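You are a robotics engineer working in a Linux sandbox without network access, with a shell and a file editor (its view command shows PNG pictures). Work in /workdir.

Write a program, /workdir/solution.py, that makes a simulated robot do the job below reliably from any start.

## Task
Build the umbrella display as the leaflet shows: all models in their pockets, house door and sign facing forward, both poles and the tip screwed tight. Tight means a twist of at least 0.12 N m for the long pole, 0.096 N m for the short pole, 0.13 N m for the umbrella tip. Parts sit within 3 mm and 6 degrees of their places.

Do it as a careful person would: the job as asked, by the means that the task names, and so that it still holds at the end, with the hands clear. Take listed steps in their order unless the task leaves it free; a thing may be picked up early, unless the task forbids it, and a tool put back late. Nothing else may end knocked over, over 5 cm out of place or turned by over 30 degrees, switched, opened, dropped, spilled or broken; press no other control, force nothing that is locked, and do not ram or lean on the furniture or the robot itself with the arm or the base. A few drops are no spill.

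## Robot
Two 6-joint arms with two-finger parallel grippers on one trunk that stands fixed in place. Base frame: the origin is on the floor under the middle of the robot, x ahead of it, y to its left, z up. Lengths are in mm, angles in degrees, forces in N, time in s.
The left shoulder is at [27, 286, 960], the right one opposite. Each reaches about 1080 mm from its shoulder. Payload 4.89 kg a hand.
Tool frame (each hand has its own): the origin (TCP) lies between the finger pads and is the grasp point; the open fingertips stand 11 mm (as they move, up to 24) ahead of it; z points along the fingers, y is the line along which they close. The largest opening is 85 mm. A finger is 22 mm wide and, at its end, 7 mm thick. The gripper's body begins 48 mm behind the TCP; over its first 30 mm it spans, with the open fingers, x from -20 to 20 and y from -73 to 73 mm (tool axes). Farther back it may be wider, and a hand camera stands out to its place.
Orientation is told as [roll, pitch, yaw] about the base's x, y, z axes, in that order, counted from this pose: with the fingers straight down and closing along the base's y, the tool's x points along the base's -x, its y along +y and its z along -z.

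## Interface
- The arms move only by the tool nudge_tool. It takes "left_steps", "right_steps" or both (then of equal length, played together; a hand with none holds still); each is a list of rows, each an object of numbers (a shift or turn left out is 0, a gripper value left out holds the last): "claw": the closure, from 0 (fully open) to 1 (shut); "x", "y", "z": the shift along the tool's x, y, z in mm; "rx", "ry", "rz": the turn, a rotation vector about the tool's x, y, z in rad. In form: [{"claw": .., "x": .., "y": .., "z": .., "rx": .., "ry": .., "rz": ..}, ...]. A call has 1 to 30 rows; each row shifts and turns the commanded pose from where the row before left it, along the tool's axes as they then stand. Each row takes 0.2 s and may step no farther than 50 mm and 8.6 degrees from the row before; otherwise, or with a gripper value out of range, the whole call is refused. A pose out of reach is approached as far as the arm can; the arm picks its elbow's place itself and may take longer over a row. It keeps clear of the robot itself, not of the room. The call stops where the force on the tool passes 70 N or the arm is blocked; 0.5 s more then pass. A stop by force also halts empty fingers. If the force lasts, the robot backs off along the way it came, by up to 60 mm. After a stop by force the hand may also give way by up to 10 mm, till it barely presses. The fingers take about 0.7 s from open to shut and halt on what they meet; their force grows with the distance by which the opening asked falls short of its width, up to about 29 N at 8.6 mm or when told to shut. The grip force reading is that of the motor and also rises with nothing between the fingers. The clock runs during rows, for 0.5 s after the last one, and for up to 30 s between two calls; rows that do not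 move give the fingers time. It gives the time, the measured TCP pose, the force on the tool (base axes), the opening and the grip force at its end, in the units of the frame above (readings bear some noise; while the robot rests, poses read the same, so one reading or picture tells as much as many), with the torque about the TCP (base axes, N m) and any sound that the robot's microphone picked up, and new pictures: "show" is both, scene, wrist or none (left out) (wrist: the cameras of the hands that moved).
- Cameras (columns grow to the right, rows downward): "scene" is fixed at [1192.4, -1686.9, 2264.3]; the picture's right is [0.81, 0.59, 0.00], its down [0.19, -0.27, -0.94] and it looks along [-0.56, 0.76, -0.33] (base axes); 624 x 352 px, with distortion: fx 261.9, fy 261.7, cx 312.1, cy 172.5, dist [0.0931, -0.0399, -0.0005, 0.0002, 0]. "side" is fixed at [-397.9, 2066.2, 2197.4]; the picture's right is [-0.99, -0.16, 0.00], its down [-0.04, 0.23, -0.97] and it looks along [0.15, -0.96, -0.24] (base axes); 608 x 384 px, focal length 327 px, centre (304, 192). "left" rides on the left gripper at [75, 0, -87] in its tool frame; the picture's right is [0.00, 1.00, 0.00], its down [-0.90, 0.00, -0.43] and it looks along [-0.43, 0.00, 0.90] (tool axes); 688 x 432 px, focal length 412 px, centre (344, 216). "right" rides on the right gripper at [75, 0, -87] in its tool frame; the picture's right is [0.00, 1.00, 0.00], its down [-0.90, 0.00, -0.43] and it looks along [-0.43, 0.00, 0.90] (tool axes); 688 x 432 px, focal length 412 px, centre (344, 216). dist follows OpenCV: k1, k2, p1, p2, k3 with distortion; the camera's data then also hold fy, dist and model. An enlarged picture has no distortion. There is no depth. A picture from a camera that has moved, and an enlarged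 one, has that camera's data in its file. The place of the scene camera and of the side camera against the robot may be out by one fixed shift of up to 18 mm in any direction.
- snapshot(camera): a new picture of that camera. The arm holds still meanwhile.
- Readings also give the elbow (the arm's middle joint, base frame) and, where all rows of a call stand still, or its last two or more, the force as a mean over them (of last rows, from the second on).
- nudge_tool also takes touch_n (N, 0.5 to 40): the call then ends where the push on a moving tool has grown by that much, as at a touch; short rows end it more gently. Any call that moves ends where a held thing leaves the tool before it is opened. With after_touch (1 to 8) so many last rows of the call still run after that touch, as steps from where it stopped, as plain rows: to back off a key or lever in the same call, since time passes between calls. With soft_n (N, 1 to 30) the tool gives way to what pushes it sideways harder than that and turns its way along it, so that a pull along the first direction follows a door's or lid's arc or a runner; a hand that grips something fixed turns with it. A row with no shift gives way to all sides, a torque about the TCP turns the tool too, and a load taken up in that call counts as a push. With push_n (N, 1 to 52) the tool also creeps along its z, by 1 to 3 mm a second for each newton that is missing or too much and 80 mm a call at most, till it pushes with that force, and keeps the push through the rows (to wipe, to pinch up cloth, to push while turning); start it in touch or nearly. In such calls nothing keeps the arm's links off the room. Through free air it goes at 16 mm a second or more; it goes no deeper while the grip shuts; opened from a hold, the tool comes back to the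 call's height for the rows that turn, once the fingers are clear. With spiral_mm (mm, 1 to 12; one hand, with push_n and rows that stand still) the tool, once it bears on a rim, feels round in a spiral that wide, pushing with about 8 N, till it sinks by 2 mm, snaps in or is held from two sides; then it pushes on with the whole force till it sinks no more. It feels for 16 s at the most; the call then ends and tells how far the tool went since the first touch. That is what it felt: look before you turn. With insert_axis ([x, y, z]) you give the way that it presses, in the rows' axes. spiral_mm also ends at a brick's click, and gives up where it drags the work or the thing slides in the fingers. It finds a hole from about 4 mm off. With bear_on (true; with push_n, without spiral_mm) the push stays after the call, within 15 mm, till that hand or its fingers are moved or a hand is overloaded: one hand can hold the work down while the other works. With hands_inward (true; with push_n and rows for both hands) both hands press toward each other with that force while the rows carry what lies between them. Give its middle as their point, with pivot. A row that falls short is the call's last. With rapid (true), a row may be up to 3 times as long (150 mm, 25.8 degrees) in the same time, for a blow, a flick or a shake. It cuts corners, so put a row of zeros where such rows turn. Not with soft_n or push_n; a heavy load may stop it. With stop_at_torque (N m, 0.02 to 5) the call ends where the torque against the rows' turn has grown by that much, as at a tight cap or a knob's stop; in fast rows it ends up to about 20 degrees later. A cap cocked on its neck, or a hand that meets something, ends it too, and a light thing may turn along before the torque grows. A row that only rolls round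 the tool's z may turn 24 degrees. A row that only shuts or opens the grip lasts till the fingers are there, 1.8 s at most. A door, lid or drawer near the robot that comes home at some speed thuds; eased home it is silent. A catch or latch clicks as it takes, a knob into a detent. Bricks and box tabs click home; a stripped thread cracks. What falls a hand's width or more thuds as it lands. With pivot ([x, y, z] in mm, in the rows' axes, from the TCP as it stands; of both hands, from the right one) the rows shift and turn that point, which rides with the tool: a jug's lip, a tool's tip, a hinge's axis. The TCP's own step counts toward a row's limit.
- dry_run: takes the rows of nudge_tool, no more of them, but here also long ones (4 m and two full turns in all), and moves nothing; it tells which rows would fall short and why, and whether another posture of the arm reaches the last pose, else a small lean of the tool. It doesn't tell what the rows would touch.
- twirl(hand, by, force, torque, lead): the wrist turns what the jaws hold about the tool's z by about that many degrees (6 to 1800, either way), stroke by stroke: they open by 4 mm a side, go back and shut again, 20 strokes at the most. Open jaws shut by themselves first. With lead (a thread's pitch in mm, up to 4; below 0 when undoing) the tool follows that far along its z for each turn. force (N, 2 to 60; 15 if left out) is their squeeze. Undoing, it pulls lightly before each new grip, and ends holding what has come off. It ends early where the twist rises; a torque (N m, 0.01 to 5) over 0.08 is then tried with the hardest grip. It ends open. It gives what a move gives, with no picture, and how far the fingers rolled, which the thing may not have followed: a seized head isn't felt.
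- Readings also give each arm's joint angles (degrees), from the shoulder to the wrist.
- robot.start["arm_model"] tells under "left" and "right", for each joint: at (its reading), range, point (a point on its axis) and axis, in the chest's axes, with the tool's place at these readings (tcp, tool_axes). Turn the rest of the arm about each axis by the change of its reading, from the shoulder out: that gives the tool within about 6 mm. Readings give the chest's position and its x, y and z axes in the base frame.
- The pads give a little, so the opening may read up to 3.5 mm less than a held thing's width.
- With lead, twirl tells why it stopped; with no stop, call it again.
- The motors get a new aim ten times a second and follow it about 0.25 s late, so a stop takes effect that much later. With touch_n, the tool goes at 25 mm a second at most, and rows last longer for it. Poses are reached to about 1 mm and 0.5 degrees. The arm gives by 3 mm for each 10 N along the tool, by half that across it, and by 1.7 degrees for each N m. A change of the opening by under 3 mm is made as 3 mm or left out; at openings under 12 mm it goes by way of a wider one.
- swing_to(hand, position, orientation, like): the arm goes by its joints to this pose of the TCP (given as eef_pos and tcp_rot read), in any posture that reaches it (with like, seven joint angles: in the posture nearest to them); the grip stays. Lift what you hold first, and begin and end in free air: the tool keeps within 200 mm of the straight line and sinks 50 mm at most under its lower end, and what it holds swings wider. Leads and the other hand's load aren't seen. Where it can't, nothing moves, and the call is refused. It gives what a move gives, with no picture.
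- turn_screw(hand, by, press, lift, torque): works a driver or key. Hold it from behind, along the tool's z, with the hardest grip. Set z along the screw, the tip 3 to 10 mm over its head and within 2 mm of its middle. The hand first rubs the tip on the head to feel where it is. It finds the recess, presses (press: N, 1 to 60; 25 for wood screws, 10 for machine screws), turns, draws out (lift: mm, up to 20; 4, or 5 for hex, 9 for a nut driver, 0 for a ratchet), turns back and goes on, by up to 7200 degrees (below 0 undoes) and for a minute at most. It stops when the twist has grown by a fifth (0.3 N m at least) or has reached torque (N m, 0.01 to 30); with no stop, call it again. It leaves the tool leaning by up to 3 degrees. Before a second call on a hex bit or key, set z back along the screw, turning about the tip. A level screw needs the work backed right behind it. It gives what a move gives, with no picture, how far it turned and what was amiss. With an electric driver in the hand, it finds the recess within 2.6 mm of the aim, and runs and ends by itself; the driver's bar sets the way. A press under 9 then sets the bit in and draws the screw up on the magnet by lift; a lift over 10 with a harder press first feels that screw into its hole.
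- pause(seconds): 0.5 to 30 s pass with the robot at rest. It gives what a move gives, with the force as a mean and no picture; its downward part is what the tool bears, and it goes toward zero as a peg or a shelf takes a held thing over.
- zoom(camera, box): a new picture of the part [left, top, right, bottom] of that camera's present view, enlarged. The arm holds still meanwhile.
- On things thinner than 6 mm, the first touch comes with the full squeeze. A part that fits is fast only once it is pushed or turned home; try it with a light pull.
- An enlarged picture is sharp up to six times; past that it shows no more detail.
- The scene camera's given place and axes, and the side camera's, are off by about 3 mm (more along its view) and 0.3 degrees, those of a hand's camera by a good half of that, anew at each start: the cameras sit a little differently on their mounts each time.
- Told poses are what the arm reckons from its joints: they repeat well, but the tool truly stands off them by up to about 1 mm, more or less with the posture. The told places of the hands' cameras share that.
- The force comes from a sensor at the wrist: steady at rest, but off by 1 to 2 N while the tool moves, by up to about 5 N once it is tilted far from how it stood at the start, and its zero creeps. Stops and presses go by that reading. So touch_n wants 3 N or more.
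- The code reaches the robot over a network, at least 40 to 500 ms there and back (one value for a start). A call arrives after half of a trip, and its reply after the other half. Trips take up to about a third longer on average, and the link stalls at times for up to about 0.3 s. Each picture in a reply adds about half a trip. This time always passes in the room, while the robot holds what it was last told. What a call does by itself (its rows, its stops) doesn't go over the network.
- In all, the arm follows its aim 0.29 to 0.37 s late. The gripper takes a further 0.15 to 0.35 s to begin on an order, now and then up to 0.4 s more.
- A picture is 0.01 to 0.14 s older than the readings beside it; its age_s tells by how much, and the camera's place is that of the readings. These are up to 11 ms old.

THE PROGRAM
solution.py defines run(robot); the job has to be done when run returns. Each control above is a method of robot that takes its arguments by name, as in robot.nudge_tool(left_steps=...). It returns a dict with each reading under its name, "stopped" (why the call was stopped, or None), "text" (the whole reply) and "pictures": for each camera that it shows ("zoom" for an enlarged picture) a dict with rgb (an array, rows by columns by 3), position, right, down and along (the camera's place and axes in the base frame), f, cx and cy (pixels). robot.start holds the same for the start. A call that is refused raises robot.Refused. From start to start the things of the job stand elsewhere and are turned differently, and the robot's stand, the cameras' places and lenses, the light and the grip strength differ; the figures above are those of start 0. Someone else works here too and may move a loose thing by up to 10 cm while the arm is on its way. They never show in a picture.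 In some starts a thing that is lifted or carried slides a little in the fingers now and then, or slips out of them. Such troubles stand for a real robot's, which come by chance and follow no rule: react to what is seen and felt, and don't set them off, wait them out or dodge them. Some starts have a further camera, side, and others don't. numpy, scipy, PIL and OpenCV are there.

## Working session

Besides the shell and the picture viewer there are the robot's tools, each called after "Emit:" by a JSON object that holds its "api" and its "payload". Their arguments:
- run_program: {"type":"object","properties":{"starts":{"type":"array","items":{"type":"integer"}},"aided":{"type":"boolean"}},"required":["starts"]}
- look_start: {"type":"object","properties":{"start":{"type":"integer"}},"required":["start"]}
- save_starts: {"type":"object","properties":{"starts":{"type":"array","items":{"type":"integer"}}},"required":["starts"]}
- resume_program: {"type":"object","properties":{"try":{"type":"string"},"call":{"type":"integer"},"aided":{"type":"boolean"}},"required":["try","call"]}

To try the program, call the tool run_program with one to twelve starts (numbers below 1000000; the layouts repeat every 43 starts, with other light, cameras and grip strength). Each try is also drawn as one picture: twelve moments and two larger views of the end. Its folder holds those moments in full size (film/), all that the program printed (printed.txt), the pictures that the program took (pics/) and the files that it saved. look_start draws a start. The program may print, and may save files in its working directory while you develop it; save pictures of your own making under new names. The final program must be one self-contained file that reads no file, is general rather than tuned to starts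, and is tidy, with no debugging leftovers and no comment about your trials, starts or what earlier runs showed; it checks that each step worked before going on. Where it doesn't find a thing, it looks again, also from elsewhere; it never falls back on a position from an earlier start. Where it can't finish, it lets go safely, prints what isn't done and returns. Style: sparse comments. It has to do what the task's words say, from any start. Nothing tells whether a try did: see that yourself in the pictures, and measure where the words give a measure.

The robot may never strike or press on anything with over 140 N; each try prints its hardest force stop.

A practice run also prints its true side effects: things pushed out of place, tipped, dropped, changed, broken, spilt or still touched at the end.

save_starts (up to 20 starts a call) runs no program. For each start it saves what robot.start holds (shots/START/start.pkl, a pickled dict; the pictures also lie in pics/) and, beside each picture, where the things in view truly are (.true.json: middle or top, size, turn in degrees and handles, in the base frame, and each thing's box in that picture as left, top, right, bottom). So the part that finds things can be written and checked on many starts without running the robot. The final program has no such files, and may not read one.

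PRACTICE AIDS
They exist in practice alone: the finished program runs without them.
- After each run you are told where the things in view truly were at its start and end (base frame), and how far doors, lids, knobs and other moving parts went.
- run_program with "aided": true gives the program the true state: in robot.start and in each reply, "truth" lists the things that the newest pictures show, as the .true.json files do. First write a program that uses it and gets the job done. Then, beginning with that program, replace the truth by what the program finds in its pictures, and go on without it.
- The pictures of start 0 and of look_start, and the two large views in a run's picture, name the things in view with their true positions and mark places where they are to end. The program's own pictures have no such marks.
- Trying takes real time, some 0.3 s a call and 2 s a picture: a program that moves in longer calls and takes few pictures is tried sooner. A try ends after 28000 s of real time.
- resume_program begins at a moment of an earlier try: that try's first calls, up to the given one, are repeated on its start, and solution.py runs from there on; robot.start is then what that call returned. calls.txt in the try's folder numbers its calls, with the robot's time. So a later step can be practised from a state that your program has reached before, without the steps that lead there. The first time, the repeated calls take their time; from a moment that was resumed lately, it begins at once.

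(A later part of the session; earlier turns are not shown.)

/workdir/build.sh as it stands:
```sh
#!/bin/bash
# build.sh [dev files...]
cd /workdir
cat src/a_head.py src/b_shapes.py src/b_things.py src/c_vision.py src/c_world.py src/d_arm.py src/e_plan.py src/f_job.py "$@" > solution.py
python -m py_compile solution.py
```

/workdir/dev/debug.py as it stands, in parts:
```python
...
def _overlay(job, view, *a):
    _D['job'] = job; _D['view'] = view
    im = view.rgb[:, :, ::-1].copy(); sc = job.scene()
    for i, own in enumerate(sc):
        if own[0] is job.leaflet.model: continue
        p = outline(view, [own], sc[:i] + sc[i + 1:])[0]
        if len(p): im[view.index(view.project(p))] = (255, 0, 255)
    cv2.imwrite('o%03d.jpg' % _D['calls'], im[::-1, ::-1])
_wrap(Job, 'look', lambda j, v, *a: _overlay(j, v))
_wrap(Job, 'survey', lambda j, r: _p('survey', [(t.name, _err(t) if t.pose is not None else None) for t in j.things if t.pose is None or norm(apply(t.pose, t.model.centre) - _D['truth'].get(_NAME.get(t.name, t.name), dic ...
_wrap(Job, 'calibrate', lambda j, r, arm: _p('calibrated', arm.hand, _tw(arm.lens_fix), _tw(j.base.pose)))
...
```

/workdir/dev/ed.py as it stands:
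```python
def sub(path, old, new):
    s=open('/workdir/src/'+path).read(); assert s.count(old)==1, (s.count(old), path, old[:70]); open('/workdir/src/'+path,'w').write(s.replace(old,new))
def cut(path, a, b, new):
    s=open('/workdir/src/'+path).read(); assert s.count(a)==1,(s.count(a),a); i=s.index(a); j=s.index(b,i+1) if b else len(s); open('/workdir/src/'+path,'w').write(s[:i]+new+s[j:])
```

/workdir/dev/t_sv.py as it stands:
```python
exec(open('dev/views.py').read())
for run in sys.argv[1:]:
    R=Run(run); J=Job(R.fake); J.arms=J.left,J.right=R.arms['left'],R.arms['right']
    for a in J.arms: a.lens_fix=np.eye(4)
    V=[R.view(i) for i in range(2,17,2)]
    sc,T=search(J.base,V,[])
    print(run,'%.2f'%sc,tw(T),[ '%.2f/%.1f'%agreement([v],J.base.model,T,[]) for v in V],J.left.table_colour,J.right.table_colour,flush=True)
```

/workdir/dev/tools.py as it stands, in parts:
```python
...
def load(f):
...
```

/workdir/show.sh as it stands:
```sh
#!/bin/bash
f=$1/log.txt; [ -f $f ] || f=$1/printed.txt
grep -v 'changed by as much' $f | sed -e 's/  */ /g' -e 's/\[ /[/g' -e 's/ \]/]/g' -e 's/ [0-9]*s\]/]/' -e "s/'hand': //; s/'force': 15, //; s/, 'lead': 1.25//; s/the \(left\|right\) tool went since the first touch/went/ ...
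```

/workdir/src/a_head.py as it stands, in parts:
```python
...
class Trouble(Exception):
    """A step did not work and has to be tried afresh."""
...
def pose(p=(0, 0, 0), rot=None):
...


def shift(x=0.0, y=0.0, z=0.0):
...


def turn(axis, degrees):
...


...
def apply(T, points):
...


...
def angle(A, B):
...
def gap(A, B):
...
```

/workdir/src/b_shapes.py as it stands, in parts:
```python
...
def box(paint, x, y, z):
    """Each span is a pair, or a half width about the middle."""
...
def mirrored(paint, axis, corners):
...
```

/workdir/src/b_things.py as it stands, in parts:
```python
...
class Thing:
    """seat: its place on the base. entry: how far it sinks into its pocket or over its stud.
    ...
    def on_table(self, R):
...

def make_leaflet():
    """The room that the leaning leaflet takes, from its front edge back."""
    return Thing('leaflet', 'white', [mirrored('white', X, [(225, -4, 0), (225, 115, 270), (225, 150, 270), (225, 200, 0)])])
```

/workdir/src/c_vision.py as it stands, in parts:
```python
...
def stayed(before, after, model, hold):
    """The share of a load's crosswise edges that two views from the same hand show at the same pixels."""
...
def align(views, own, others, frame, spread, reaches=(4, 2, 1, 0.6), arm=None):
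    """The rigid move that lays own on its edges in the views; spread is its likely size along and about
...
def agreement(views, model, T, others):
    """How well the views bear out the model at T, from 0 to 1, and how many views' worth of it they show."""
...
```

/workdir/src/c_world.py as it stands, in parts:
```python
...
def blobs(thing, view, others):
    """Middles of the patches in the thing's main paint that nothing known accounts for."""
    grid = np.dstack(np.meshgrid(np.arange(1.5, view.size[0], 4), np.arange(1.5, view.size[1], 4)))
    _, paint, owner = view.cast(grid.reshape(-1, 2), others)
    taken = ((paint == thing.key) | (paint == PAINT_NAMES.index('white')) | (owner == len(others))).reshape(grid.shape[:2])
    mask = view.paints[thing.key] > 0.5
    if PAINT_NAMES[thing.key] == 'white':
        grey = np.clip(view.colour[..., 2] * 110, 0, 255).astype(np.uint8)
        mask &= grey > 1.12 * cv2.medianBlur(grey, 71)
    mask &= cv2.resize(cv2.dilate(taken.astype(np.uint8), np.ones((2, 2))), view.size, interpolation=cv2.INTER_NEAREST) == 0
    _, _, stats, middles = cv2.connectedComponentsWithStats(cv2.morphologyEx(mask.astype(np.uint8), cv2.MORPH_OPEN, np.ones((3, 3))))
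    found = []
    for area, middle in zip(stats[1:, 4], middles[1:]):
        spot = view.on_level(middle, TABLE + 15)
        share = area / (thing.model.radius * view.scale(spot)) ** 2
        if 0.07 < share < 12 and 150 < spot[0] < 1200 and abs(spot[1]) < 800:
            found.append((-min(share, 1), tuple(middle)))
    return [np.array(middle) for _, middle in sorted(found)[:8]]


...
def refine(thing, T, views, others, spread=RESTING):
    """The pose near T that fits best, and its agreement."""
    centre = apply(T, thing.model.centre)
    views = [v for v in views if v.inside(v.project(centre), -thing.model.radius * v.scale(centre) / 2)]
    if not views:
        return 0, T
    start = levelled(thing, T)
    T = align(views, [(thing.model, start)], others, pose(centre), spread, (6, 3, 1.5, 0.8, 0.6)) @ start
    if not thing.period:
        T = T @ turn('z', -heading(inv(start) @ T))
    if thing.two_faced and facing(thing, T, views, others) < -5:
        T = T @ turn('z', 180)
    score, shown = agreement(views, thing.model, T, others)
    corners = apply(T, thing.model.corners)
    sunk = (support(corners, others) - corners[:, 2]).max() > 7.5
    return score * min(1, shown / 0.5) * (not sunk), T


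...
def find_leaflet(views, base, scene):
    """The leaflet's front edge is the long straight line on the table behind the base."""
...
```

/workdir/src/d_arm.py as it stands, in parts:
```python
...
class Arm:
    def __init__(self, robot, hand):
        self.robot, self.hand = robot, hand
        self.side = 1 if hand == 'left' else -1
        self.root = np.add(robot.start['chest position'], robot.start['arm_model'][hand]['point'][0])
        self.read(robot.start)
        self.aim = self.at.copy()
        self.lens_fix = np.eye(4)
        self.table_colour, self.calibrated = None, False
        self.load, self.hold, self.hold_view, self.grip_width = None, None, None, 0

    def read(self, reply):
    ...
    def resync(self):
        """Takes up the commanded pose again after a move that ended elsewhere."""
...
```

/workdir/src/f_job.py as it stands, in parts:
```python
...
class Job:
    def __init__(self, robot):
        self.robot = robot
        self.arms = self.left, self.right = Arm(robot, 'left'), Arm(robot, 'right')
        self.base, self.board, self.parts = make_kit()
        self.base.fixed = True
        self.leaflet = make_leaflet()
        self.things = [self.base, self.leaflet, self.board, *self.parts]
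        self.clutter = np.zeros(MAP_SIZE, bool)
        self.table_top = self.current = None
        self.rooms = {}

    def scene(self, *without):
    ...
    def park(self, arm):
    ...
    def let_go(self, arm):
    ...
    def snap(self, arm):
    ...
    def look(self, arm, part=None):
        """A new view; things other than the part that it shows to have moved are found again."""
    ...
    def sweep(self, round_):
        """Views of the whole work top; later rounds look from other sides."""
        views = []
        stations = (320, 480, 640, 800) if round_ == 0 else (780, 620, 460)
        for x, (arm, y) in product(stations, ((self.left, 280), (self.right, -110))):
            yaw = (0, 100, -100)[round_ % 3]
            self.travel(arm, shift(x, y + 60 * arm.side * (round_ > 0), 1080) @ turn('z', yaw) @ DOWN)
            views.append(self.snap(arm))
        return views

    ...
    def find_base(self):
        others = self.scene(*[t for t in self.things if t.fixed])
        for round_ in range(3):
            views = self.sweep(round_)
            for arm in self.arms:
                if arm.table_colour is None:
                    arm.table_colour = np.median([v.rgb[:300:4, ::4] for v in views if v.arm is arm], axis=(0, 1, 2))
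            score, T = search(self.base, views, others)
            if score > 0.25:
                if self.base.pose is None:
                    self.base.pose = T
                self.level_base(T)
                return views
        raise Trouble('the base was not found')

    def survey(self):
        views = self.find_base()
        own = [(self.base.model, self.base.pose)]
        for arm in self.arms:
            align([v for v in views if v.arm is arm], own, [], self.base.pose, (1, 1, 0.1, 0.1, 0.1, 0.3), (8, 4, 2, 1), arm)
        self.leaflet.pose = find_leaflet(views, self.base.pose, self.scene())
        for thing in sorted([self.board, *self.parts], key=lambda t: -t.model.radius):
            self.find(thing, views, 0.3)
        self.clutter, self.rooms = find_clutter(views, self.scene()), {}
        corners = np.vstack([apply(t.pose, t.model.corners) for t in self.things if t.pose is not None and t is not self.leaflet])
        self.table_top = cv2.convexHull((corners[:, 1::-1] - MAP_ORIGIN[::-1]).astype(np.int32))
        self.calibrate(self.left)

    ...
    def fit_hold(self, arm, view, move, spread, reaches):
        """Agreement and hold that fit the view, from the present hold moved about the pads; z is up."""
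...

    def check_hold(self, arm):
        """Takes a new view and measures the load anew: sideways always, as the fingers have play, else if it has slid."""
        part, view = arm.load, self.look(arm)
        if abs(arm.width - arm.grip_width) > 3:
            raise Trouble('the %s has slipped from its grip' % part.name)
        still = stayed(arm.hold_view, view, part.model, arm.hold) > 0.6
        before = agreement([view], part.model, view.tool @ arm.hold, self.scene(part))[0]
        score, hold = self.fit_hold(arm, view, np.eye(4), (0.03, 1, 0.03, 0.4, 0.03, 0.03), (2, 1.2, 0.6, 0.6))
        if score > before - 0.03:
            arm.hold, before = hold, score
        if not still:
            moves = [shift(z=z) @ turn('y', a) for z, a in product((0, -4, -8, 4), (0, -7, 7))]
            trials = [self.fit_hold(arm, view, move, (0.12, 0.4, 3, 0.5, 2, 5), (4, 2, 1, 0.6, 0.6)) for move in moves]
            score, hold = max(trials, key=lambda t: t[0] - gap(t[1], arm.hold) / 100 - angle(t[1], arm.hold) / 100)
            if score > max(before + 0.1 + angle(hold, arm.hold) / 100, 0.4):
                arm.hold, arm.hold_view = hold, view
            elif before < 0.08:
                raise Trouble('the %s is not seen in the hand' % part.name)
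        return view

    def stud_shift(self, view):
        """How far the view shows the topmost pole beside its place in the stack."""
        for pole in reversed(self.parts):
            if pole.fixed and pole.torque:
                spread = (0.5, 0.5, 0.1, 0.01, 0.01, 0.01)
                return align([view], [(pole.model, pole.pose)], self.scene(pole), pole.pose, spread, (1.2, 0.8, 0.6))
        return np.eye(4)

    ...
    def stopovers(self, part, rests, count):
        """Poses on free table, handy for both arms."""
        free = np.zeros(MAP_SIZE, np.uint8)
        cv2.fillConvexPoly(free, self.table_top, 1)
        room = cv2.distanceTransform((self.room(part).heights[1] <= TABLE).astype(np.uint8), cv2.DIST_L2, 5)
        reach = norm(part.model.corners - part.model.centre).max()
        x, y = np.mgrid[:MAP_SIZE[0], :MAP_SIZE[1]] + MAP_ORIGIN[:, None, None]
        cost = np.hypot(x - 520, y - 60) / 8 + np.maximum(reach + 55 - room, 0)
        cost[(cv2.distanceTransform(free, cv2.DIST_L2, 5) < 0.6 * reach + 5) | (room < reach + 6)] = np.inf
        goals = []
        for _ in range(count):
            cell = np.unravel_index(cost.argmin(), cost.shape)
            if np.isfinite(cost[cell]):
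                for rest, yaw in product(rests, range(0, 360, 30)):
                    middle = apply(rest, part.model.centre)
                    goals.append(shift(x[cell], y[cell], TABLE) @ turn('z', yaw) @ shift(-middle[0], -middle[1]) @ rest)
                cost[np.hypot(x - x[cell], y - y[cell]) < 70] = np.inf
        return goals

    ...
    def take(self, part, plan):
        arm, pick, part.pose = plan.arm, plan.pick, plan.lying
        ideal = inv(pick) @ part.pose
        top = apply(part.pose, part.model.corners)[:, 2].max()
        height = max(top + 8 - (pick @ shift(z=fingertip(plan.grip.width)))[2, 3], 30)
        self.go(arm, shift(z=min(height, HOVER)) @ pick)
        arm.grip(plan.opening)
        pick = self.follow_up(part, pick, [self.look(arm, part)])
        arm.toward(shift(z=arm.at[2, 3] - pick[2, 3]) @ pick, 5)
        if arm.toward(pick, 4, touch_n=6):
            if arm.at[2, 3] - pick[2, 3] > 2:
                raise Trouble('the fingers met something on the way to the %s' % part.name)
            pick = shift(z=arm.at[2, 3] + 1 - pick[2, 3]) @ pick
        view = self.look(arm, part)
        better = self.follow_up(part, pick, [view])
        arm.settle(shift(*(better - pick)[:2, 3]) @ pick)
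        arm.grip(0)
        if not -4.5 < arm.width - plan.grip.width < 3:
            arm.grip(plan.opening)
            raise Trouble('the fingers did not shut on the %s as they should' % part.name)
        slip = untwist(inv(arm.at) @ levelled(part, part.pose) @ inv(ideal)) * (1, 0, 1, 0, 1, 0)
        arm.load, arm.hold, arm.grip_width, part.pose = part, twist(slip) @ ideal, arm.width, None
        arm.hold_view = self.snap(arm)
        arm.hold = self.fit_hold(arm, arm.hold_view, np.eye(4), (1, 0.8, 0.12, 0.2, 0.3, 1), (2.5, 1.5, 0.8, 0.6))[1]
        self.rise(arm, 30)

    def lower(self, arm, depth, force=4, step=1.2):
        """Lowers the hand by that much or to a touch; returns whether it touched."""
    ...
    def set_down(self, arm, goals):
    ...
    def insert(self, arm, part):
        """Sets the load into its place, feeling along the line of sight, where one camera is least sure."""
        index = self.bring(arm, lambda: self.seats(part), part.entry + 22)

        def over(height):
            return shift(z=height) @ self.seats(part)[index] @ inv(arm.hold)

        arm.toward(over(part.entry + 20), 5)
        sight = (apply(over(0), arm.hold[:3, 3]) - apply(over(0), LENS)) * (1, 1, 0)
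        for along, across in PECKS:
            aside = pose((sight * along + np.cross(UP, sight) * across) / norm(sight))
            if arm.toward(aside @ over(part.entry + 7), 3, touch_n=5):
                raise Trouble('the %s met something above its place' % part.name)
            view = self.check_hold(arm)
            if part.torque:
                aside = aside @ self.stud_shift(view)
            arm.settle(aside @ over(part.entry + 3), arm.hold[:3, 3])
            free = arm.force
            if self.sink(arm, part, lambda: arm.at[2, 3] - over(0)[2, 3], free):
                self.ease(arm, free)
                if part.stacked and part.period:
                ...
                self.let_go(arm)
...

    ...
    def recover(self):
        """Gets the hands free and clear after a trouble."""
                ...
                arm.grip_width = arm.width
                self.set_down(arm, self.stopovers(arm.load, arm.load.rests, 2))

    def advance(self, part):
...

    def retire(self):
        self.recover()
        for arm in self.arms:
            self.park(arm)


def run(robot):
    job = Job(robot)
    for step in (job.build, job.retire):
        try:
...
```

View /workdir/start0/pics/000_side.png

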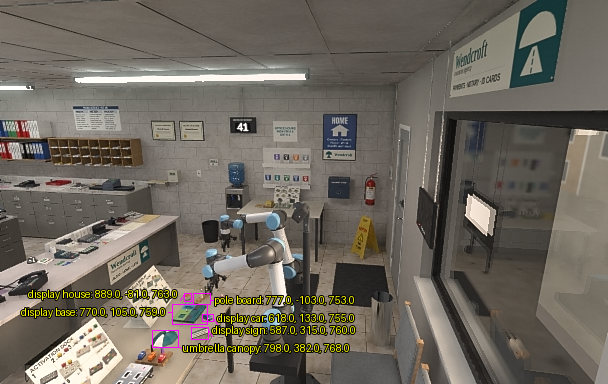

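```bash
cd /workdir && cp -r src src_022 && cat > /tmp/e.py <<'EOF'
exec(open('/workdir/dev/ed.py').read())
cut('b_things.py', 'def make_leaflet():', None, '''def make_surroundings():
    """The room that the leaning leaflet takes, from its front edge back, and the next station, from the base."""
    leaflet = mirrored('white', X, [(225, -4, 0), (225, 115, 270), (225, 150, 270), (225, 200, 0)])
    station = [box('white', (-800, -455), y, (0, height)) for y, height in (((-330, 150), 75), ((150, 400), 280))]
    return Thing('leaflet', 'white', [leaflet]), Thing('next station', 'white', station)
''')
sub('f_job.py', '''        self.leaflet = make_leaflet()
        self.things = [self.base, self.leaflet, self.board, *self.parts]
''', '''        self.leaflet, self.neighbour = make_surroundings()
        self.kit = [self.base, self.board, *self.parts]
        self.things = [*self.kit, self.leaflet, self.neighbour]
''')
sub('f_job.py', '''        for round_ in range(3):
            views = self.sweep(round_)
            for arm in self.arms:''', '''        views = []
        for round_ in range(3):
            views += self.sweep(round_)
            for arm in self.arms:''')
sub('f_job.py', '''        self.leaflet.pose = find_leaflet(views, self.base.pose, self.scene())
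''', '''        self.leaflet.pose = find_leaflet(views, self.base.pose, self.scene())
        self.neighbour.pose = self.base.pose
''')
sub('f_job.py', '''for t in self.things if t.pose is not None and t is not self.leaflet])''', '''for t in self.kit if t.pose is not None])''')
sub('c_world.py', '''    T = align(views, [(thing.model, start)], others, pose(centre), spread, (6, 3, 1.5, 0.8, 0.6)) @ start
''', '''    reaches = (14,) * (thing.model.radius > 100) + (6, 3, 1.5, 0.8, 0.6)
    T = align(views, [(thing.model, start)], others, pose(centre), spread, reaches) @ start
''')
sub('c_world.py', '150 < spot[0] < 1200', '150 < spot[0] < 1100')
cut('f_job.py', '    def check_hold(self, arm):', '    def stud_shift', '''    def check_hold(self, arm):
        """Measures the load anew: sideways always, as the fingers have play, else if it has slid.
        Returns the new view, or None if the load is not to be made out in it."""
        part, view = arm.load, self.look(arm)
        if abs(arm.width - arm.grip_width) > 3:
            raise Trouble('the %s has slipped from its grip' % part.name)

        def best(moves, spread, reaches):
            trials = [self.fit_hold(arm, view, move, spread, reaches) for move in moves]
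            return max(trials, key=lambda t: t[0] - gap(t[1], arm.hold) / 100 - angle(t[1], arm.hold) / 100)

        still = stayed(arm.hold_view, view, part.model, arm.hold) > 0.6
        before = agreement([view], part.model, view.tool @ arm.hold, self.scene(part))[0]
        score, hold = best([shift(y=y) for y in (0, 1.3, -1.3)], (0.03, 1, 0.03, 0.4, 0.03, 0.03), (2, 1.2, 0.6, 0.6))
        if score > before - 0.03:
            arm.hold, before = hold, score
        if not still:
            moves = [shift(z=z) @ turn('y', a) for z, a in product((0, -4, -8, 4), (0, -7, 7))]
            score, hold = best(moves, (0.12, 0.4, 3, 0.5, 2, 5), (4, 2, 1, 0.6, 0.6))
            if score > max(before + 0.1 + angle(hold, arm.hold) / 100, 0.4):
                arm.hold, arm.hold_view = hold, view
            elif before < 0.08:
                return None
        return view

''')
sub('f_job.py', '''            view = self.check_hold(arm)
            if part.torque:''', '''            view = self.check_hold(arm)
            if view is None:
                raise Trouble('the %s is not seen in the hand' % part.name)
            if part.torque:''')
sub('f_job.py', '''                for rest, yaw in product(rests, range(0, 360, 30)):
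                    middle = apply(rest, part.model.centre)
''', '''                for rest, yaw in product(rests, range(0, 360, 30)):
                    middle = apply(rest, part.model.centre)
''')
sub('f_job.py', '''                self.set_down(arm, self.stopovers(arm.load, arm.load.rests, 2))
''', '''                self.set_down(arm, self.stopovers(arm.load, arm.load.rests + [arm.load.on_table(arm.lay)], 2))
''')
sub('f_job.py', '''        arm.hold_view = self.snap(arm)
''', '''        arm.lay, arm.hold_view = pose(rot=plan.lying[:3, :3]), self.snap(arm)
''')
sub('d_arm.py', '''        self.load, self.hold, self.hold_view, self.grip_width = None, None, None, 0
''', '''        self.load = self.hold = self.hold_view = self.lay = None
        self.grip_width = 0
''')
sub('f_job.py', '''    def retire(self):
        self.recover()
        for arm in self.arms:
            self.park(arm)
''', '''    def empty_hands(self):
        for arm in self.arms:
            if arm.load:
                arm.resync()
                self.lower(arm, 300, step=5)
                self.let_go(arm)

    def retire(self):
        for arm in self.arms:
            self.park(arm)
''')
sub('f_job.py', 'for step in (job.build, job.retire):', 'for step in (job.build, job.recover, job.empty_hands, job.retire):')
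s=open('/workdir/dev/debug.py').read().replace("if own[0] is job.leaflet.model: continue","if own[0] in (job.leaflet.model, job.neighbour.model): continue").replace("for t in j.things if t.pose is None or","for t in j.kit if t.pose is None or")
open('/workdir/dev/debug.py','w').write(s)
EOF
python /tmp/e.py && ./build.sh dev/debug.py && time python dev/t_sv.py runs/022_start17 runs/022_start13 runs/022_start9 runs/022_start15
```

```text
Traceback (most recent call last):
  File "/workdir/dev/t_sv.py", line 6, in <module>
    sc,T=search(J.base,V,[])
         ~~~~~~^^^^^^^^^^^^^
  File "src/c_world.py", line 125, in search
    return max((refine(thing, T, views, others) for T in [*hints, *tries]), key=lambda r: r[0], default=(0, None))
  File "src/c_world.py", line 125, in <genexpr>
    return max((refine(thing, T, views, others) for T in [*hints, *tries]), key=lambda r: r[0], default=(0, None))
                ~~~~~~^^^^^^^^^^^^^^^^^^^^^^^^^
  File "src/c_world.py", line 105, in refine
    reaches = (14,) * (thing.model.radius > 100) + (6, 3, 1.5, 0.8, 0.6)
              ~~~~~~^~~~~~~~~~~~~~~~~~~~~~~~~~~~
TypeError: can't multiply sequence by non-int of type 'numpy.bool'

real	0m1.695s
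user	0m2.288s
sys	0m0.180s
```

```bash
cd /workdir && cat > /tmp/e.py <<'EOF'
exec(open('/workdir/dev/ed.py').read())
sub('c_world.py', '''(14,) * (thing.model.radius > 100) + (6, 3, 1.5, 0.8, 0.6)''', '''(14, 8, 4, 2, 1, 0.6) if thing.model.radius > 100 else (6, 3, 1.5, 0.8, 0.6)''')
EOF
python /tmp/e.py && ./build.sh dev/debug.py && time python dev/t_sv.py runs/022_start* runs/021_start* | cut -c1-75
```

```text
runs/022_start10 0.65 [719.68   4.48 738.26  -0.5   -0.13 -89.95] ['0.78/0.
runs/022_start11 0.51 [769.72 153.79 739.75  -0.71  -0.37 -90.39] ['0.09/0.
runs/022_start12 0.61 [768.74 104.68 740.82   0.66   0.82 -90.14] ['0.52/0.
runs/022_start13 0.59 [770.02 204.77 743.53  -0.52  -0.55 -90.4 ] ['0.57/0.
runs/022_start14 0.77 [669.11  56.28 738.39   0.14   0.02 -89.96] ['0.39/0.
runs/022_start15 0.84 [719.71   6.48 740.59  -0.31   0.32 -90.12] ['0.69/0.
runs/022_start16 0.72 [770.08 204.86 740.02   0.43  -0.28 -90.13] ['0.76/0.
runs/022_start17 0.77 [718.8  203.31 740.93  -0.39   0.2  -89.94] ['0.77/0.
runs/022_start18 0.70 [771.15   4.08 738.46  -0.19   0.22 -89.94] ['0.73/0.
runs/022_start5 0.63 [772.26 104.64 736.86  -0.53  -0.03 -89.73] ['0.59/0.6
runs/022_start8 0.42 [766.72  99.96 736.9   -0.53  -0.8  -90.31] ['0.07/0.6
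runs/022_start9 0.71 [669.84 154.06 735.88   0.25   0.4  -89.73] ['0.79/0.9
runs/021_start1 0.63 [772.66 154.32 735.86   0.76   1.13 -89.79] ['0.47/0.7
runs/021_start2 0.77 [ 685.89  -46.35  742.39   -0.33    0.25 -135.12] ['0.
runs/021_start4 0.58 [720.28 156.98 740.87   0.04   0.8  -90.09] ['0.73/0.9
runs/021_start5 0.62 [772.37 104.82 737.78  -0.97  -0.05 -89.7 ] ['0.39/0.6
runs/021_start6 0.50 [770.74 206.26 741.83   0.41  -0.34 -89.71] ['0.20/0.7
runs/021_start7 0.63 [770.76 101.73 740.92  -0.02   0.29 -89.98] ['0.19/0.5
real	1m16.674s
user	1m25.489s
sys	0m0.524s
```

Emit:
{"api": "run_program", "payload": {"starts": [9,17,19,20,21,22,23,24,25,26,27,28], "aided": true}}

```text
start 9: the program ran to its end; ended at 1235 s after 424 calls; force stops 0; side effects: none; picture: runs/023_start9/film.png
truly, at the start (base frame, mm): display house middle [479.0, 57.0, 763.0], turned 97.0 degrees; display boat middle [499.0, -72.0, 755.0], turned -124.0 degrees; display car middle [605.0, -8.0, 755.0], turned 9.0 degrees; display sign middle [460.0, 257.0, 760.0], turned 70.0 degrees; umbrella canopy middle [597.0, 386.0, 768.0], turned -1.0 degrees; long pole middle [773.0, -109.0, 789.0], turned -87.0 degrees; short pole middle [771.0, -57.0, 788.0], turned -87.0 degrees; umbrella tip middle [823.0, 53.0, 749.0], turned 178.0 degrees; display base middle [670.0, 155.0, 759.0], turned -90.0 degrees; pole board middle [771.0, -57.0, 753.0], turned -87.0 degrees; memory stick middle [625.0, 575.0, 773.0], turned -90.0 degrees; antenna middle [695.0, 575.0, 778.0], turned -90.0 degrees; plug-in holder middle [660.0, 608.0, 750.0], turned -90.0 degrees; driving monitor middle [595.0, 630.0, 768.0], turned -90.0 degrees; driving monitor middle [660.0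, 630.0, 768.0], turned -90.0 degrees
truly, at the end (base frame, mm): display house middle [702.0, 209.0, 777.0], turned -90.0 degrees; display boat middle [705.0, 103.0, 769.0], turned -90.0 degrees; display car middle [645.0, 155.0, 769.0], turned -90.0 degrees; display sign middle [602.0, 155.0, 774.0], turned -90.0 degrees; foot ring middle [690.0, 156.0, 765.0], turned -22.0 degrees; umbrella canopy middle [690.0, 156.0, 880.0], turned -94.0 degrees; long pole middle [691.0, 155.0, 809.0], turned -93.0 degrees; umbrella tip middle [691.0, 155.0, 923.0], turned -151.0 degrees; driving monitor middle [595.0, 630.0, 768.0], turned -90.0 degrees; driving monitor middle [660.0, 630.0, 768.0], turned -90.0 degrees; plug-in holder middle [660.0, 608.0, 750.0], turned -90.0 degrees
Not done: canopy

start 17: the program ran to its end; ended at 1195 s after 441 calls; force stops 0; side effects: none; picture: runs/023_start17/film.png
truly, at the start (base frame, mm): display house middle [514.0, 243.0, 763.0], turned -19.0 degrees; display boat middle [591.0, 79.0, 755.0], turned 22.0 degrees; display car middle [586.0, -32.0, 755.0], turned 66.0 degrees; display sign middle [564.0, 409.0, 760.0], turned -92.0 degrees; foot ring middle [588.0, 282.0, 745.0], turned 31.0 degrees; umbrella canopy middle [747.0, 450.0, 768.0], turned 32.0 degrees; long pole middle [769.0, -45.0, 789.0], turned -105.0 degrees; short pole middle [782.0, 5.0, 788.0], turned -105.0 degrees; umbrella tip middle [645.0, -112.0, 749.0], turned -136.0 degrees; display base middle [720.0, 205.0, 759.0], turned -90.0 degrees; pole board middle [782.0, 5.0, 753.0], turned -105.0 degrees; memory stick middle [675.0, 625.0, 773.0], turned -90.0 degrees; antenna middle [745.0, 625.0, 778.0], turned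 -90.0 degrees; plug-in holder middle [710.0, 658.0, 750.0], turned -90.0 degrees; driving monitor middle [645.0, 680.0, 768.0], turned -90.0 degrees; driving monitor middle [710.0, 680.0, 768.0], turned -90.0 degrees
truly, at the end (base frame, mm): display house middle [752.0, 259.0, 777.0], turned -90.0 degrees; display boat middle [754.0, 153.0, 769.0], turned -90.0 degrees; display car middle [694.0, 205.0, 769.0], turned -90.0 degrees; display sign middle [651.0, 205.0, 774.0], turned -90.0 degrees; foot ring middle [740.0, 205.0, 765.0], turned -18.0 degrees; umbrella canopy middle [740.0, 205.0, 880.0], turned -87.0 degrees; long pole middle [740.0, 205.0, 809.0], turned -90.0 degrees; umbrella tip middle [740.0, 205.0, 923.0], turned 160.0 degrees; driving monitor middle [645.0, 680.0, 768.0], turned -90.0 degrees
The display is built.

start 19: the program ran to its end; ended at 1324 s after 503 calls; force stops 0; side effects: none; picture: runs/023_start19/film.png
truly, at the start (base frame, mm): display house middle [443.0, -167.0, 763.0], turned -94.0 degrees; display boat middle [463.0, 118.0, 755.0], turned 59.0 degrees; display car middle [381.0, -60.0, 755.0], turned -5.0 degrees; display sign middle [665.0, 320.0, 760.0], turned -123.0 degrees; foot ring middle [535.0, 270.0, 745.0], turned -146.0 degrees; umbrella canopy middle [801.0, 193.0, 768.0], turned 15.0 degrees; long pole middle [478.0, -240.0, 789.0], turned -132.0 degrees; short pole middle [513.0, -202.0, 788.0], turned -132.0 degrees; pole board middle [513.0, -202.0, 753.0], turned -132.0 degrees; display base middle [619.0, 25.0, 759.0], turned -135.0 degrees; leaflet middle [835.0, -174.0, 873.0], turned -145.0 degrees
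truly, at the end (base frame, mm): display house middle [680.0, 41.0, 777.0], turned -135.0 degrees; display boat middle [606.0, -35.0, 769.0], turned -135.0 degrees; display car middle [601.0, 43.0, 769.0], turned -135.0 degrees; display sign middle [570.0, 74.0, 774.0], turned -135.0 degrees; foot ring middle [633.0, 11.0, 765.0], turned -151.0 degrees; umbrella canopy middle [632.0, 11.0, 879.0], turned 46.0 degrees; umbrella tip middle [633.0, 11.0, 923.0], turned -167.0 degrees
The display is built.

start 20: the program ran to its end; ended at 1281 s after 498 calls; force stops 0; side effects: none; picture: runs/023_start20/film.png
truly, at the start (base frame, mm): display house middle [657.0, -13.0, 763.0], turned 109.0 degrees; display boat middle [733.0, -12.0, 755.0], turned -123.0 degrees; display car middle [619.0, 198.0, 755.0], turned -143.0 degrees; display sign middle [609.0, 366.0, 760.0], turned -158.0 degrees; foot ring middle [591.0, -66.0, 745.0], turned -155.0 degrees; umbrella canopy middle [827.0, 389.0, 768.0], turned -90.0 degrees; long pole middle [834.0, -89.0, 789.0], turned -115.0 degrees; short pole middle [856.0, -42.0, 788.0], turned -115.0 degrees; umbrella tip middle [806.0, -51.0, 749.0], turned -15.0 degrees; display base middle [770.0, 155.0, 759.0], turned -90.0 degrees; pole board middle [856.0, -42.0, 753.0], turned -115.0 degrees
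truly, at the end (base frame, mm): display house middle [802.0, 210.0, 777.0], turned -90.0 degrees; display car middle [744.0, 155.0, 769.0], turned -90.0 degrees; display sign middle [701.0, 156.0, 774.0], turned -90.0 degrees; umbrella canopy middle [790.0, 155.0, 880.0], turned -89.0 degrees; umbrella tip middle [790.0, 155.0, 923.0], turned 133.0 degrees; driving monitor middle [695.0, 630.0, 768.0], turned -90.0 degrees
The display is built.

start 21: the program ran to its end; ended at 1229 s after 451 calls; force stops 0; side effects: none; picture: runs/023_start21/film.png
truly, at the start (base frame, mm): display house middle [542.0, -74.0, 763.0], turned -175.0 degrees; display boat middle [524.0, -159.0, 755.0], turned -161.0 degrees; display car middle [643.0, -184.0, 755.0], turned -41.0 degrees; display sign middle [526.0, 206.0, 760.0], turned 120.0 degrees; umbrella canopy middle [836.0, 277.0, 768.0], turned 79.0 degrees; long pole middle [793.0, -268.0, 789.0], turned -93.0 degrees; short pole middle [795.0, -216.0, 788.0], turned -93.0 degrees; umbrella tip middle [816.0, 19.0, 749.0], turned -138.0 degrees; display base middle [670.0, 5.0, 759.0], turned -90.0 degrees; antenna middle [695.0, 425.0, 778.0], turned -90.0 degrees; memory stick middle [625.0, 425.0, 773.0], turned -90.0 degrees; plug-in holder middle [660.0, 458.0, 750.0], turned -90.0 degrees; driving monitor middle [660.0, 480.0, 768.0], turned -90.0 degrees; driving monitor middle [725.0, 480.0, 768.0], turned -90.0 degrees; driving monitor middle [595.0, 480.0, 768.0], turned -90.0 degrees; pole board middle [795.0, -216.0, 753.0], turned -93.0 degrees
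truly, at the end (base frame, mm): display house middle [701.0, 59.0, 777.0], turned -90.0 degrees; display boat middle [704.0, -47.0, 769.0], turned -90.0 degrees; display car middle [643.0, 5.0, 769.0], turned -90.0 degrees; display sign middle [600.0, 5.0, 774.0], turned -90.0 degrees; foot ring middle [689.0, 5.0, 765.0], turned 39.0 degrees; umbrella canopy middle [689.0, 5.0, 880.0], turned 92.0 degrees; umbrella tip middle [689.0, 5.0, 923.0], turned 116.0 degrees; driving monitor middle [595.0, 480.0, 768.0], turned -90.0 degrees; driving monitor middle [660.0, 480.0, 768.0], turned -90.0 degrees
The display is built.

start 22: the program ran to its end; ended at 1286 s after 445 calls; force stops 0; side effects: none; picture: runs/023_start22/film.png
truly, at the start (base frame, mm): display house middle [583.0, 108.0, 763.0], turned 76.0 degrees; display boat middle [773.0, -39.0, 755.0], turned 105.0 degrees; display car middle [678.0, -60.0, 755.0], turned -92.0 degrees; display sign middle [604.0, 255.0, 760.0], turned -68.0 degrees; foot ring middle [816.0, -102.0, 745.0], turned 114.0 degrees; umbrella canopy middle [759.0, 354.0, 768.0], turned -21.0 degrees; umbrella tip middle [641.0, 33.0, 749.0], turned -161.0 degrees; display base middle [770.0, 105.0, 759.0], turned -90.0 degrees; memory stick middle [725.0, 525.0, 773.0], turned -90.0 degrees; driving monitor middle [695.0, 580.0, 768.0], turned -90.0 degrees; antenna middle [795.0, 525.0, 778.0], turned -90.0 degrees; plug-in holder middle [760.0, 558.0, 750.0], turned -90.0 degrees; driving monitor middle [760.0, 580.0, 768.0], turned -90.0 degrees
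truly, at the end (base frame, mm): display house middle [802.0, 159.0, 777.0], turned -90.0 degrees; display boat middle [804.0, 53.0, 769.0], turned -91.0 degrees; display car middle [745.0, 105.0, 769.0], turned -90.0 degrees; display sign middle [701.0, 105.0, 774.0], turned -90.0 degrees; foot ring middle [790.0, 104.0, 765.0], turned 143.0 degrees; umbrella canopy middle [791.0, 104.0, 879.0], turned -88.0 degrees; umbrella tip middle [790.0, 105.0, 923.0], turned 146.0 degrees; driving monitor middle [695.0, 580.0, 768.0], turned -90.0 degrees
The display is built.

start 23: the program ran to its end; ended at 1226 s after 457 calls; force stops 0; side effects: none; picture: runs/023_start23/film.png
truly, at the start (base frame, mm): display house middle [985.0, -103.0, 763.0], turned -140.0 degrees; display boat middle [693.0, -104.0, 755.0], turned -82.0 degrees; display car middle [557.0, -11.0, 755.0], turned 178.0 degrees; display sign middle [507.0, 123.0, 760.0], turned -108.0 degrees; foot ring middle [837.0, 183.0, 745.0], turned -11.0 degrees; umbrella canopy middle [697.0, 356.0, 768.0], turned -145.0 degrees; long pole middle [790.0, -162.0, 789.0], turned -90.0 degrees; short pole middle [790.0, -110.0, 788.0], turned -90.0 degrees; umbrella tip middle [585.0, 117.0, 749.0], turned -180.0 degrees; pole board middle [790.0, -110.0, 753.0], turned -90.0 degrees; memory stick middle [675.0, 525.0, 773.0], turned -90.0 degrees; antenna middle [745.0, 525.0, 778.0], turned -90.0 degrees; driving monitor middle [645.0, 580.0, 768.0], turned -90.0 degrees; driving monitor middle [710.0, 580.0, 768.0], turned -90.0 degrees; plug-in holder middle [710.0, 558.0, 750.0], turned -90.0 degrees; display base middle [720.0, 105.0, 759.0], turned -90.0 degrees
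truly, at the end (base frame, mm): display house middle [751.0, 159.0, 777.0], turned -90.0 degrees; display boat middle [754.0, 53.0, 769.0], turned -90.0 degrees; display car middle [694.0, 105.0, 769.0], turned -90.0 degrees; display sign middle [651.0, 104.0, 774.0], turned -90.0 degrees; umbrella canopy middle [740.0, 105.0, 880.0], turned 93.0 degrees; umbrella tip middle [740.0, 105.0, 923.0], turned 114.0 degrees; driving monitor middle [645.0, 580.0, 768.0], turned -90.0 degrees
The display is built.

start 24: the program ran to its end; ended at 1205 s after 438 calls; force stops 0; side effects: none; picture: runs/023_start24/film.png
truly, at the start (base frame, mm): display house middle [867.0, -48.0, 763.0], turned 12.0 degrees; display boat middle [603.0, -175.0, 755.0], turned -168.0 degrees; display car middle [601.0, 142.0, 755.0], turned -143.0 degrees; display sign middle [626.0, 408.0, 760.0], turned 19.0 degrees; foot ring middle [664.0, -115.0, 745.0], turned 134.0 degrees; umbrella canopy middle [832.0, 384.0, 768.0], turned 0.0 degrees; long pole middle [751.0, -158.0, 789.0], turned -77.0 degrees; short pole middle [739.0, -107.0, 788.0], turned -77.0 degrees; umbrella tip middle [698.0, -95.0, 749.0], turned -8.0 degrees; display base middle [770.0, 105.0, 759.0], turned -90.0 degrees; pole board middle [739.0, -107.0, 753.0], turned -77.0 degrees; memory stick middle [725.0, 525.0, 773.0], turned -90.0 degrees
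truly, at the end (base frame, mm): display house middle [802.0, 160.0, 777.0], turned -89.0 degrees; display boat middle [805.0, 54.0, 769.0], turned -90.0 degrees; display car middle [744.0, 106.0, 769.0], turned -90.0 degrees; display sign middle [701.0, 106.0, 774.0], turned -90.0 degrees; foot ring middle [790.0, 106.0, 765.0], turned 164.0 degrees; umbrella canopy middle [789.0, 106.0, 879.0], turned 88.0 degrees; umbrella tip middle [790.0, 106.0, 923.0], turned 123.0 degrees; driving monitor middle [695.0, 580.0, 768.0], turned -90.0 degrees
The display is built.

start 25: the program ran to its end; ended at 1256 s after 462 calls; force stops 0; side effects: none; picture: runs/023_start25/film.png
truly, at the start (base frame, mm): display house middle [748.0, -83.0, 763.0], turned 132.0 degrees; display boat middle [591.0, -159.0, 755.0], turned -129.0 degrees; display car middle [922.0, 128.0, 755.0], turned 61.0 degrees; display sign middle [628.0, 278.0, 760.0], turned -67.0 degrees; foot ring middle [581.0, 52.0, 745.0], turned -33.0 degrees; umbrella canopy middle [838.0, 357.0, 768.0], turned 139.0 degrees; long pole middle [863.0, -163.0, 789.0], turned -87.0 degrees; short pole middle [860.0, -111.0, 788.0], turned -87.0 degrees; umbrella tip middle [639.0, 170.0, 749.0], turned -7.0 degrees; display base middle [770.0, 105.0, 759.0], turned -90.0 degrees; memory stick middle [725.0, 525.0, 773.0], turned -90.0 degrees; pole board middle [860.0, -111.0, 753.0], turned -87.0 degrees; antenna middle [795.0, 525.0, 778.0], turned -90.0 degrees; driving monitor middle [695.0, 580.0, 768.0], turned -90.0 degrees
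truly, at the end (base frame, mm): display house middle [802.0, 159.0, 777.0], turned -90.0 degrees; display boat middle [804.0, 53.0, 769.0], turned -90.0 degrees; display car middle [745.0, 105.0, 769.0], turned -90.0 degrees; display sign middle [701.0, 105.0, 774.0], turned -90.0 degrees; foot ring middle [791.0, 105.0, 765.0], turned -3.0 degrees; umbrella canopy middle [790.0, 105.0, 880.0], turned 90.0 degrees; umbrella tip middle [790.0, 105.0, 923.0], turned 122.0 degrees
The display is built.

start 26: the program ran to its end; ended at 1362 s after 480 calls; force stops 0; side effects: none; picture: runs/023_start26/film.png
truly, at the start (base frame, mm): display house middle [694.0, -158.0, 763.0], turned -151.0 degrees; display boat middle [596.0, -142.0, 755.0], turned -117.0 degrees; display car middle [673.0, -279.0, 755.0], turned -162.0 degrees; display sign middle [580.0, 215.0, 760.0], turned 72.0 degrees; foot ring middle [600.0, -214.0, 745.0], turned 41.0 degrees; umbrella canopy middle [851.0, 268.0, 768.0], turned -9.0 degrees; long pole middle [773.0, -271.0, 789.0], turned -87.0 degrees; short pole middle [770.0, -219.0, 788.0], turned -87.0 degrees; umbrella tip middle [725.0, -228.0, 749.0], turned -133.0 degrees; display base middle [720.0, 5.0, 759.0], turned -90.0 degrees; memory stick middle [675.0, 425.0, 773.0], turned -90.0 degrees; antenna middle [745.0, 425.0, 778.0], turned -90.0 degrees; pole board middle [770.0, -219.0, 753.0], turned -87.0 degrees; driving monitor middle [645.0, 480.0, 768.0], turned -90.0 degrees
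truly, at the end (base frame, mm): display house middle [752.0, 59.0, 777.0], turned -90.0 degrees; display boat middle [754.0, -46.0, 769.0], turned -90.0 degrees; display car middle [694.0, 6.0, 769.0], turned -89.0 degrees; display sign middle [651.0, 5.0, 774.0], turned -90.0 degrees; foot ring middle [739.0, 5.0, 765.0], turned 1.0 degrees; umbrella canopy middle [740.0, 6.0, 879.0], turned -88.0 degrees; umbrella tip middle [740.0, 5.0, 923.0], turned -52.0 degrees; driving monitor middle [645.0, 480.0, 768.0], turned -90.0 degrees
The display is built.

start 27: the program ran to its end; ended at 1405 s after 503 calls; force stops 0; side effects: none; picture: runs/023_start27/film.png
truly, at the start (base frame, mm): display house middle [680.0, -148.0, 763.0], turned 93.0 degrees; display boat middle [570.0, -128.0, 755.0], turned -62.0 degrees; display car middle [522.0, 28.0, 755.0], turned -40.0 degrees; display sign middle [568.0, 369.0, 760.0], turned 141.0 degrees; foot ring middle [572.0, 256.0, 745.0], turned 47.0 degrees; umbrella canopy middle [796.0, 309.0, 768.0], turned -75.0 degrees; long pole middle [764.0, -223.0, 789.0], turned -90.0 degrees; short pole middle [764.0, -171.0, 788.0], turned -90.0 degrees; umbrella tip middle [799.0, -133.0, 751.0], turned 33.0 degrees; display base middle [720.0, 55.0, 759.0], turned -90.0 degrees; pole board middle [764.0, -171.0, 753.0], turned -90.0 degrees; memory stick middle [675.0, 475.0, 773.0], turned -90.0 degrees; antenna middle [745.0, 475.0, 778.0], turned -90.0 degrees; driving monitor middle [645.0, 530.0, 768.0], turned -90.0 degrees; plug-in holder middle [710.0, 508.0, 750.0], turned -90.0 degrees; driving monitor middle [710.0, 530.0, 768.0], turned -90.0 degrees
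truly, at the end (base frame, mm): display house middle [752.0, 109.0, 777.0], turned -90.0 degrees; display boat middle [755.0, 4.0, 769.0], turned -90.0 degrees; display car middle [694.0, 55.0, 769.0], turned -90.0 degrees; display sign middle [651.0, 55.0, 774.0], turned -90.0 degrees; umbrella canopy middle [739.0, 55.0, 879.0], turned -92.0 degrees; umbrella tip middle [740.0, 55.0, 923.0], turned 157.0 degrees; driving monitor middle [645.0, 530.0, 768.0], turned -90.0 degrees
The display is built.

start 28: the program ran to its end; ended at 1292 s after 417 calls; force stops 0; side effects: none; picture: runs/023_start28/film.png
truly, at the start (base frame, mm): display house middle [579.0, -58.0, 763.0], turned 102.0 degrees; display boat middle [875.0, 150.0, 755.0], turned 25.0 degrees; display car middle [713.0, -16.0, 755.0], turned -42.0 degrees; display sign middle [552.0, 170.0, 760.0], turned -133.0 degrees; foot ring middle [556.0, 426.0, 745.0], turned 73.0 degrees; umbrella canopy middle [709.0, 448.0, 768.0], turned 55.0 degrees; long pole middle [790.0, -62.0, 789.0], turned -90.0 degrees; short pole middle [790.0, -10.0, 788.0], turned -90.0 degrees; umbrella tip middle [521.0, 34.0, 749.0], turned -95.0 degrees; memory stick middle [675.0, 625.0, 773.0], turned -90.0 degrees; antenna middle [745.0, 625.0, 778.0], turned -90.0 degrees; driving monitor middle [645.0, 680.0, 768.0], turned -90.0 degrees; plug-in holder middle [710.0, 658.0, 750.0], turned -90.0 degrees; driving monitor middle [710.0, 680.0, 768.0], turned -90.0 degrees; display base middle [720.0, 205.0, 759.0], turned -90.0 degrees; driving monitor middle [775.0, 680.0, 768.0], turned -90.0 degrees
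truly, at the end (base frame, mm): display house middle [752.0, 259.0, 777.0], turned -90.0 degrees; display boat middle [755.0, 154.0, 769.0], turned -90.0 degrees; display car middle [694.0, 205.0, 769.0], turned -90.0 degrees; display sign middle [651.0, 206.0, 774.0], turned -90.0 degrees; foot ring middle [740.0, 206.0, 765.0], turned 27.0 degrees; umbrella canopy middle [740.0, 205.0, 880.0], turned 91.0 degrees; umbrella tip middle [740.0, 205.0, 923.0], turned 156.0 degrees; driving monitor middle [645.0, 680.0, 768.0], turned -90.0 degrees
The display is built.
```

```bash
cd /workdir && ./show.sh runs/023_start9 | tail -42 | cut -c1-160; grep -h 'review canopy\|review tip' runs/02[23]_*/log.txt | awk '{printf "%s:%s/%s ", $2,$3,$4}'
```

```text
[303] find2 0.93 l [596.4 386.2 741.5] off [250.2 -110.1 0.1 88.7] err [-0.6 0.3 2.5] yaw 0 tilt 0/0
[303] plan canopy left cost 0.4 grip None 26 open 41 lean 0/0 goal [690.91 154.57 851.54]
[318] took canopy width 26.1
[320] hold stayed 0.98 same 0.0 q 0.97 est-true [-0.1 -0.3 -1.9] tilt 0/0 off [8.5 -151.8 49.6]
[324] hold stayed 0.99 same -0.5 q 0.93 est-true [0.1 -0.2 -2.] tilt 0/1 off [0.5 -0.5 33.8]
 short 19.5 [0.1 0.1 1.5]
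 short 19.5 [0.5 0.1 1.6]
[331] {'spiral_mm': 2} [('went', [-0.9, 0.9, -18.1])] [690.6, 156.4, 921.3]
 short 1.3 [0.5 0. 1.6]
[332] hold stayed 0.89 same 0.2 q 0.97 est-true [0.1 -0.6 -1.5] tilt 1/0 off [-0.1 -1. 1.3]
[337] find1 0.96 l [690.5 155.6 851.8] off [0.5 0.9 0.3 3.3] err [-0.5 -0.3 0.8] yaw -0 tilt 0/0
[339] find2 0.96 l [690.6 155.9 852.4] off [0.3 1.3 0.1 3.3] err [-0.4 -0.1 1.4] yaw -0 tilt 0/0
[339] INSTALLED canopy cpu 123
[339] == tip
[341] find1 0.89 l [837.2 45.2 748.3] off [183.4 -159.7 89.9 0.] err [1.2 -0.4 -0.7] yaw 0 tilt 90/90
[343] find2 0.83 l [836.2 45.5 749.9] off [183.3 -159.1 89.2 0.] err [0.2 -0.1 1.1] yaw 0 tilt 89/90
[356] calibrated right [1.06 -0.42 0.16 -0.08 0.1 0.23] [671.15 153.95 739.98 -0.09 -0.15 -89.82]
[360] find1 0.91 l [837.2 45. 748.3] off [182.3 -160.1 89.9 0.] err [1.2 -0.5 -0.7] yaw 0 tilt 90/90
[362] find2 0.81 l [836.1 45.2 750.3] off [183.4 -158.7 90.2 0.] err [0.1 -0.3 1.2] yaw 0 tilt 90/90
[362] plan tip right cost 10.0 grip None 17.6 open 32.6 lean 15/75 goal [689.76 155.76 913.92]
[377] took tip width 18.2
[380] hold stayed 0.82 same -2.6 q 0.51 est-true [0.9 -0.8 -0.6] tilt 0/1 off [1.9 2.4 31.4]
[383] hold stayed 0.78 same 0.2 q 0.43 est-true [0.8 -1.2 -0.3] tilt 0/1 off [-0.3 -1.4 17.6]
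 short 2.3 [0.3 -0.4 -0.3]
 wiggle [5. 1.2]
[395] find1 0.64 l [690.6 155.7 913.5] off [0.4 5.2 0.2 0.] err [-0.4 0.7 0.5] yaw 0 tilt 0/0
[397] find2 0.62 l [690.5 155.6 914.1] off [0.4 5.9 0.2 0.] err [-0.5 0.6 1.1] yaw 0 tilt 0/0
[408] twirl {'left', 'by': 1020, 'torque': 0.2} [('fingers rolled', 1020.0)] [690.8, 155.3, 938.6]
[409] twirl {'left', 'by': 1020, 'torque': 0.2} TIGHT [('fingers rolled', 456.0)] [690.9, 155.6, 937.6]
[414] find1 0.57 l [690.6 155.5 908.9] off [0.2 0.9 0.1 0.] err [-0.4 0.5 0.9] yaw 0 tilt 0/0
[416] find2 0.58 l [690.5 155.5 909.5] off [0.5 1.9 0.7 0.] err [-0.7 0.4 1.5] yaw 0 tilt 1/0
[416] INSTALLED tip cpu 143
 review house 0.47 0.4
 review boat 0.37 0.3
 review sign 0.74 2.9
 review car 0.58 0.9
 review foot ring 0.17 0.3
 review long pole 0.00 0.0
 review short pole 0.00 0.0
 review canopy 0.19 2.9
 review tip 0.59 2.9
Not done: canopy
canopy:0.29/2.9 tip:0.73/3.0 canopy:0.41/2.9 tip:0.62/3.0 canopy:0.20/2.9 tip:0.70/2.9 canopy:0.28/2.9 tip:0.68/2.9 canopy:0.36/2.9 tip:0.68/2.5 canopy:0.53/2.9 tip:0.53/3.0 canopy:0.44/2.9 tip:0.74/3.0 canopy:0.32/2.9 tip:0.66/2.9 canopy:0.23/2.9 tip:0.77/3.0 canopy:0.36/2.9 tip:0.66/3.0 canopy:0.38/2.9 tip:0.64/2.9 canopy:0.62/2.9 tip:0.69/2.9 canopy:0.43/2.9 tip:0.65/2.9 canopy:0.43/2.9 tip:0.67/3.0 canopy:0.65/2.9 tip:0.73/3.0 canopy:0.63/2.9 tip:0.71/3.0 canopy:0.59/2.9 tip:0.60/3.0 canopy:0.24/2.9 tip:0.55/2.9 canopy:0.32/2.9 tip:0.64/3.0 canopy:0.52/2.9 tip:0.70/3.0 canopy:0.21/2.9 tip:0.73/3.0 canopy:0.49/2.9 tip:0.73/3.0 canopy:0.19/2.9 tip:0.59/2.9 
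```

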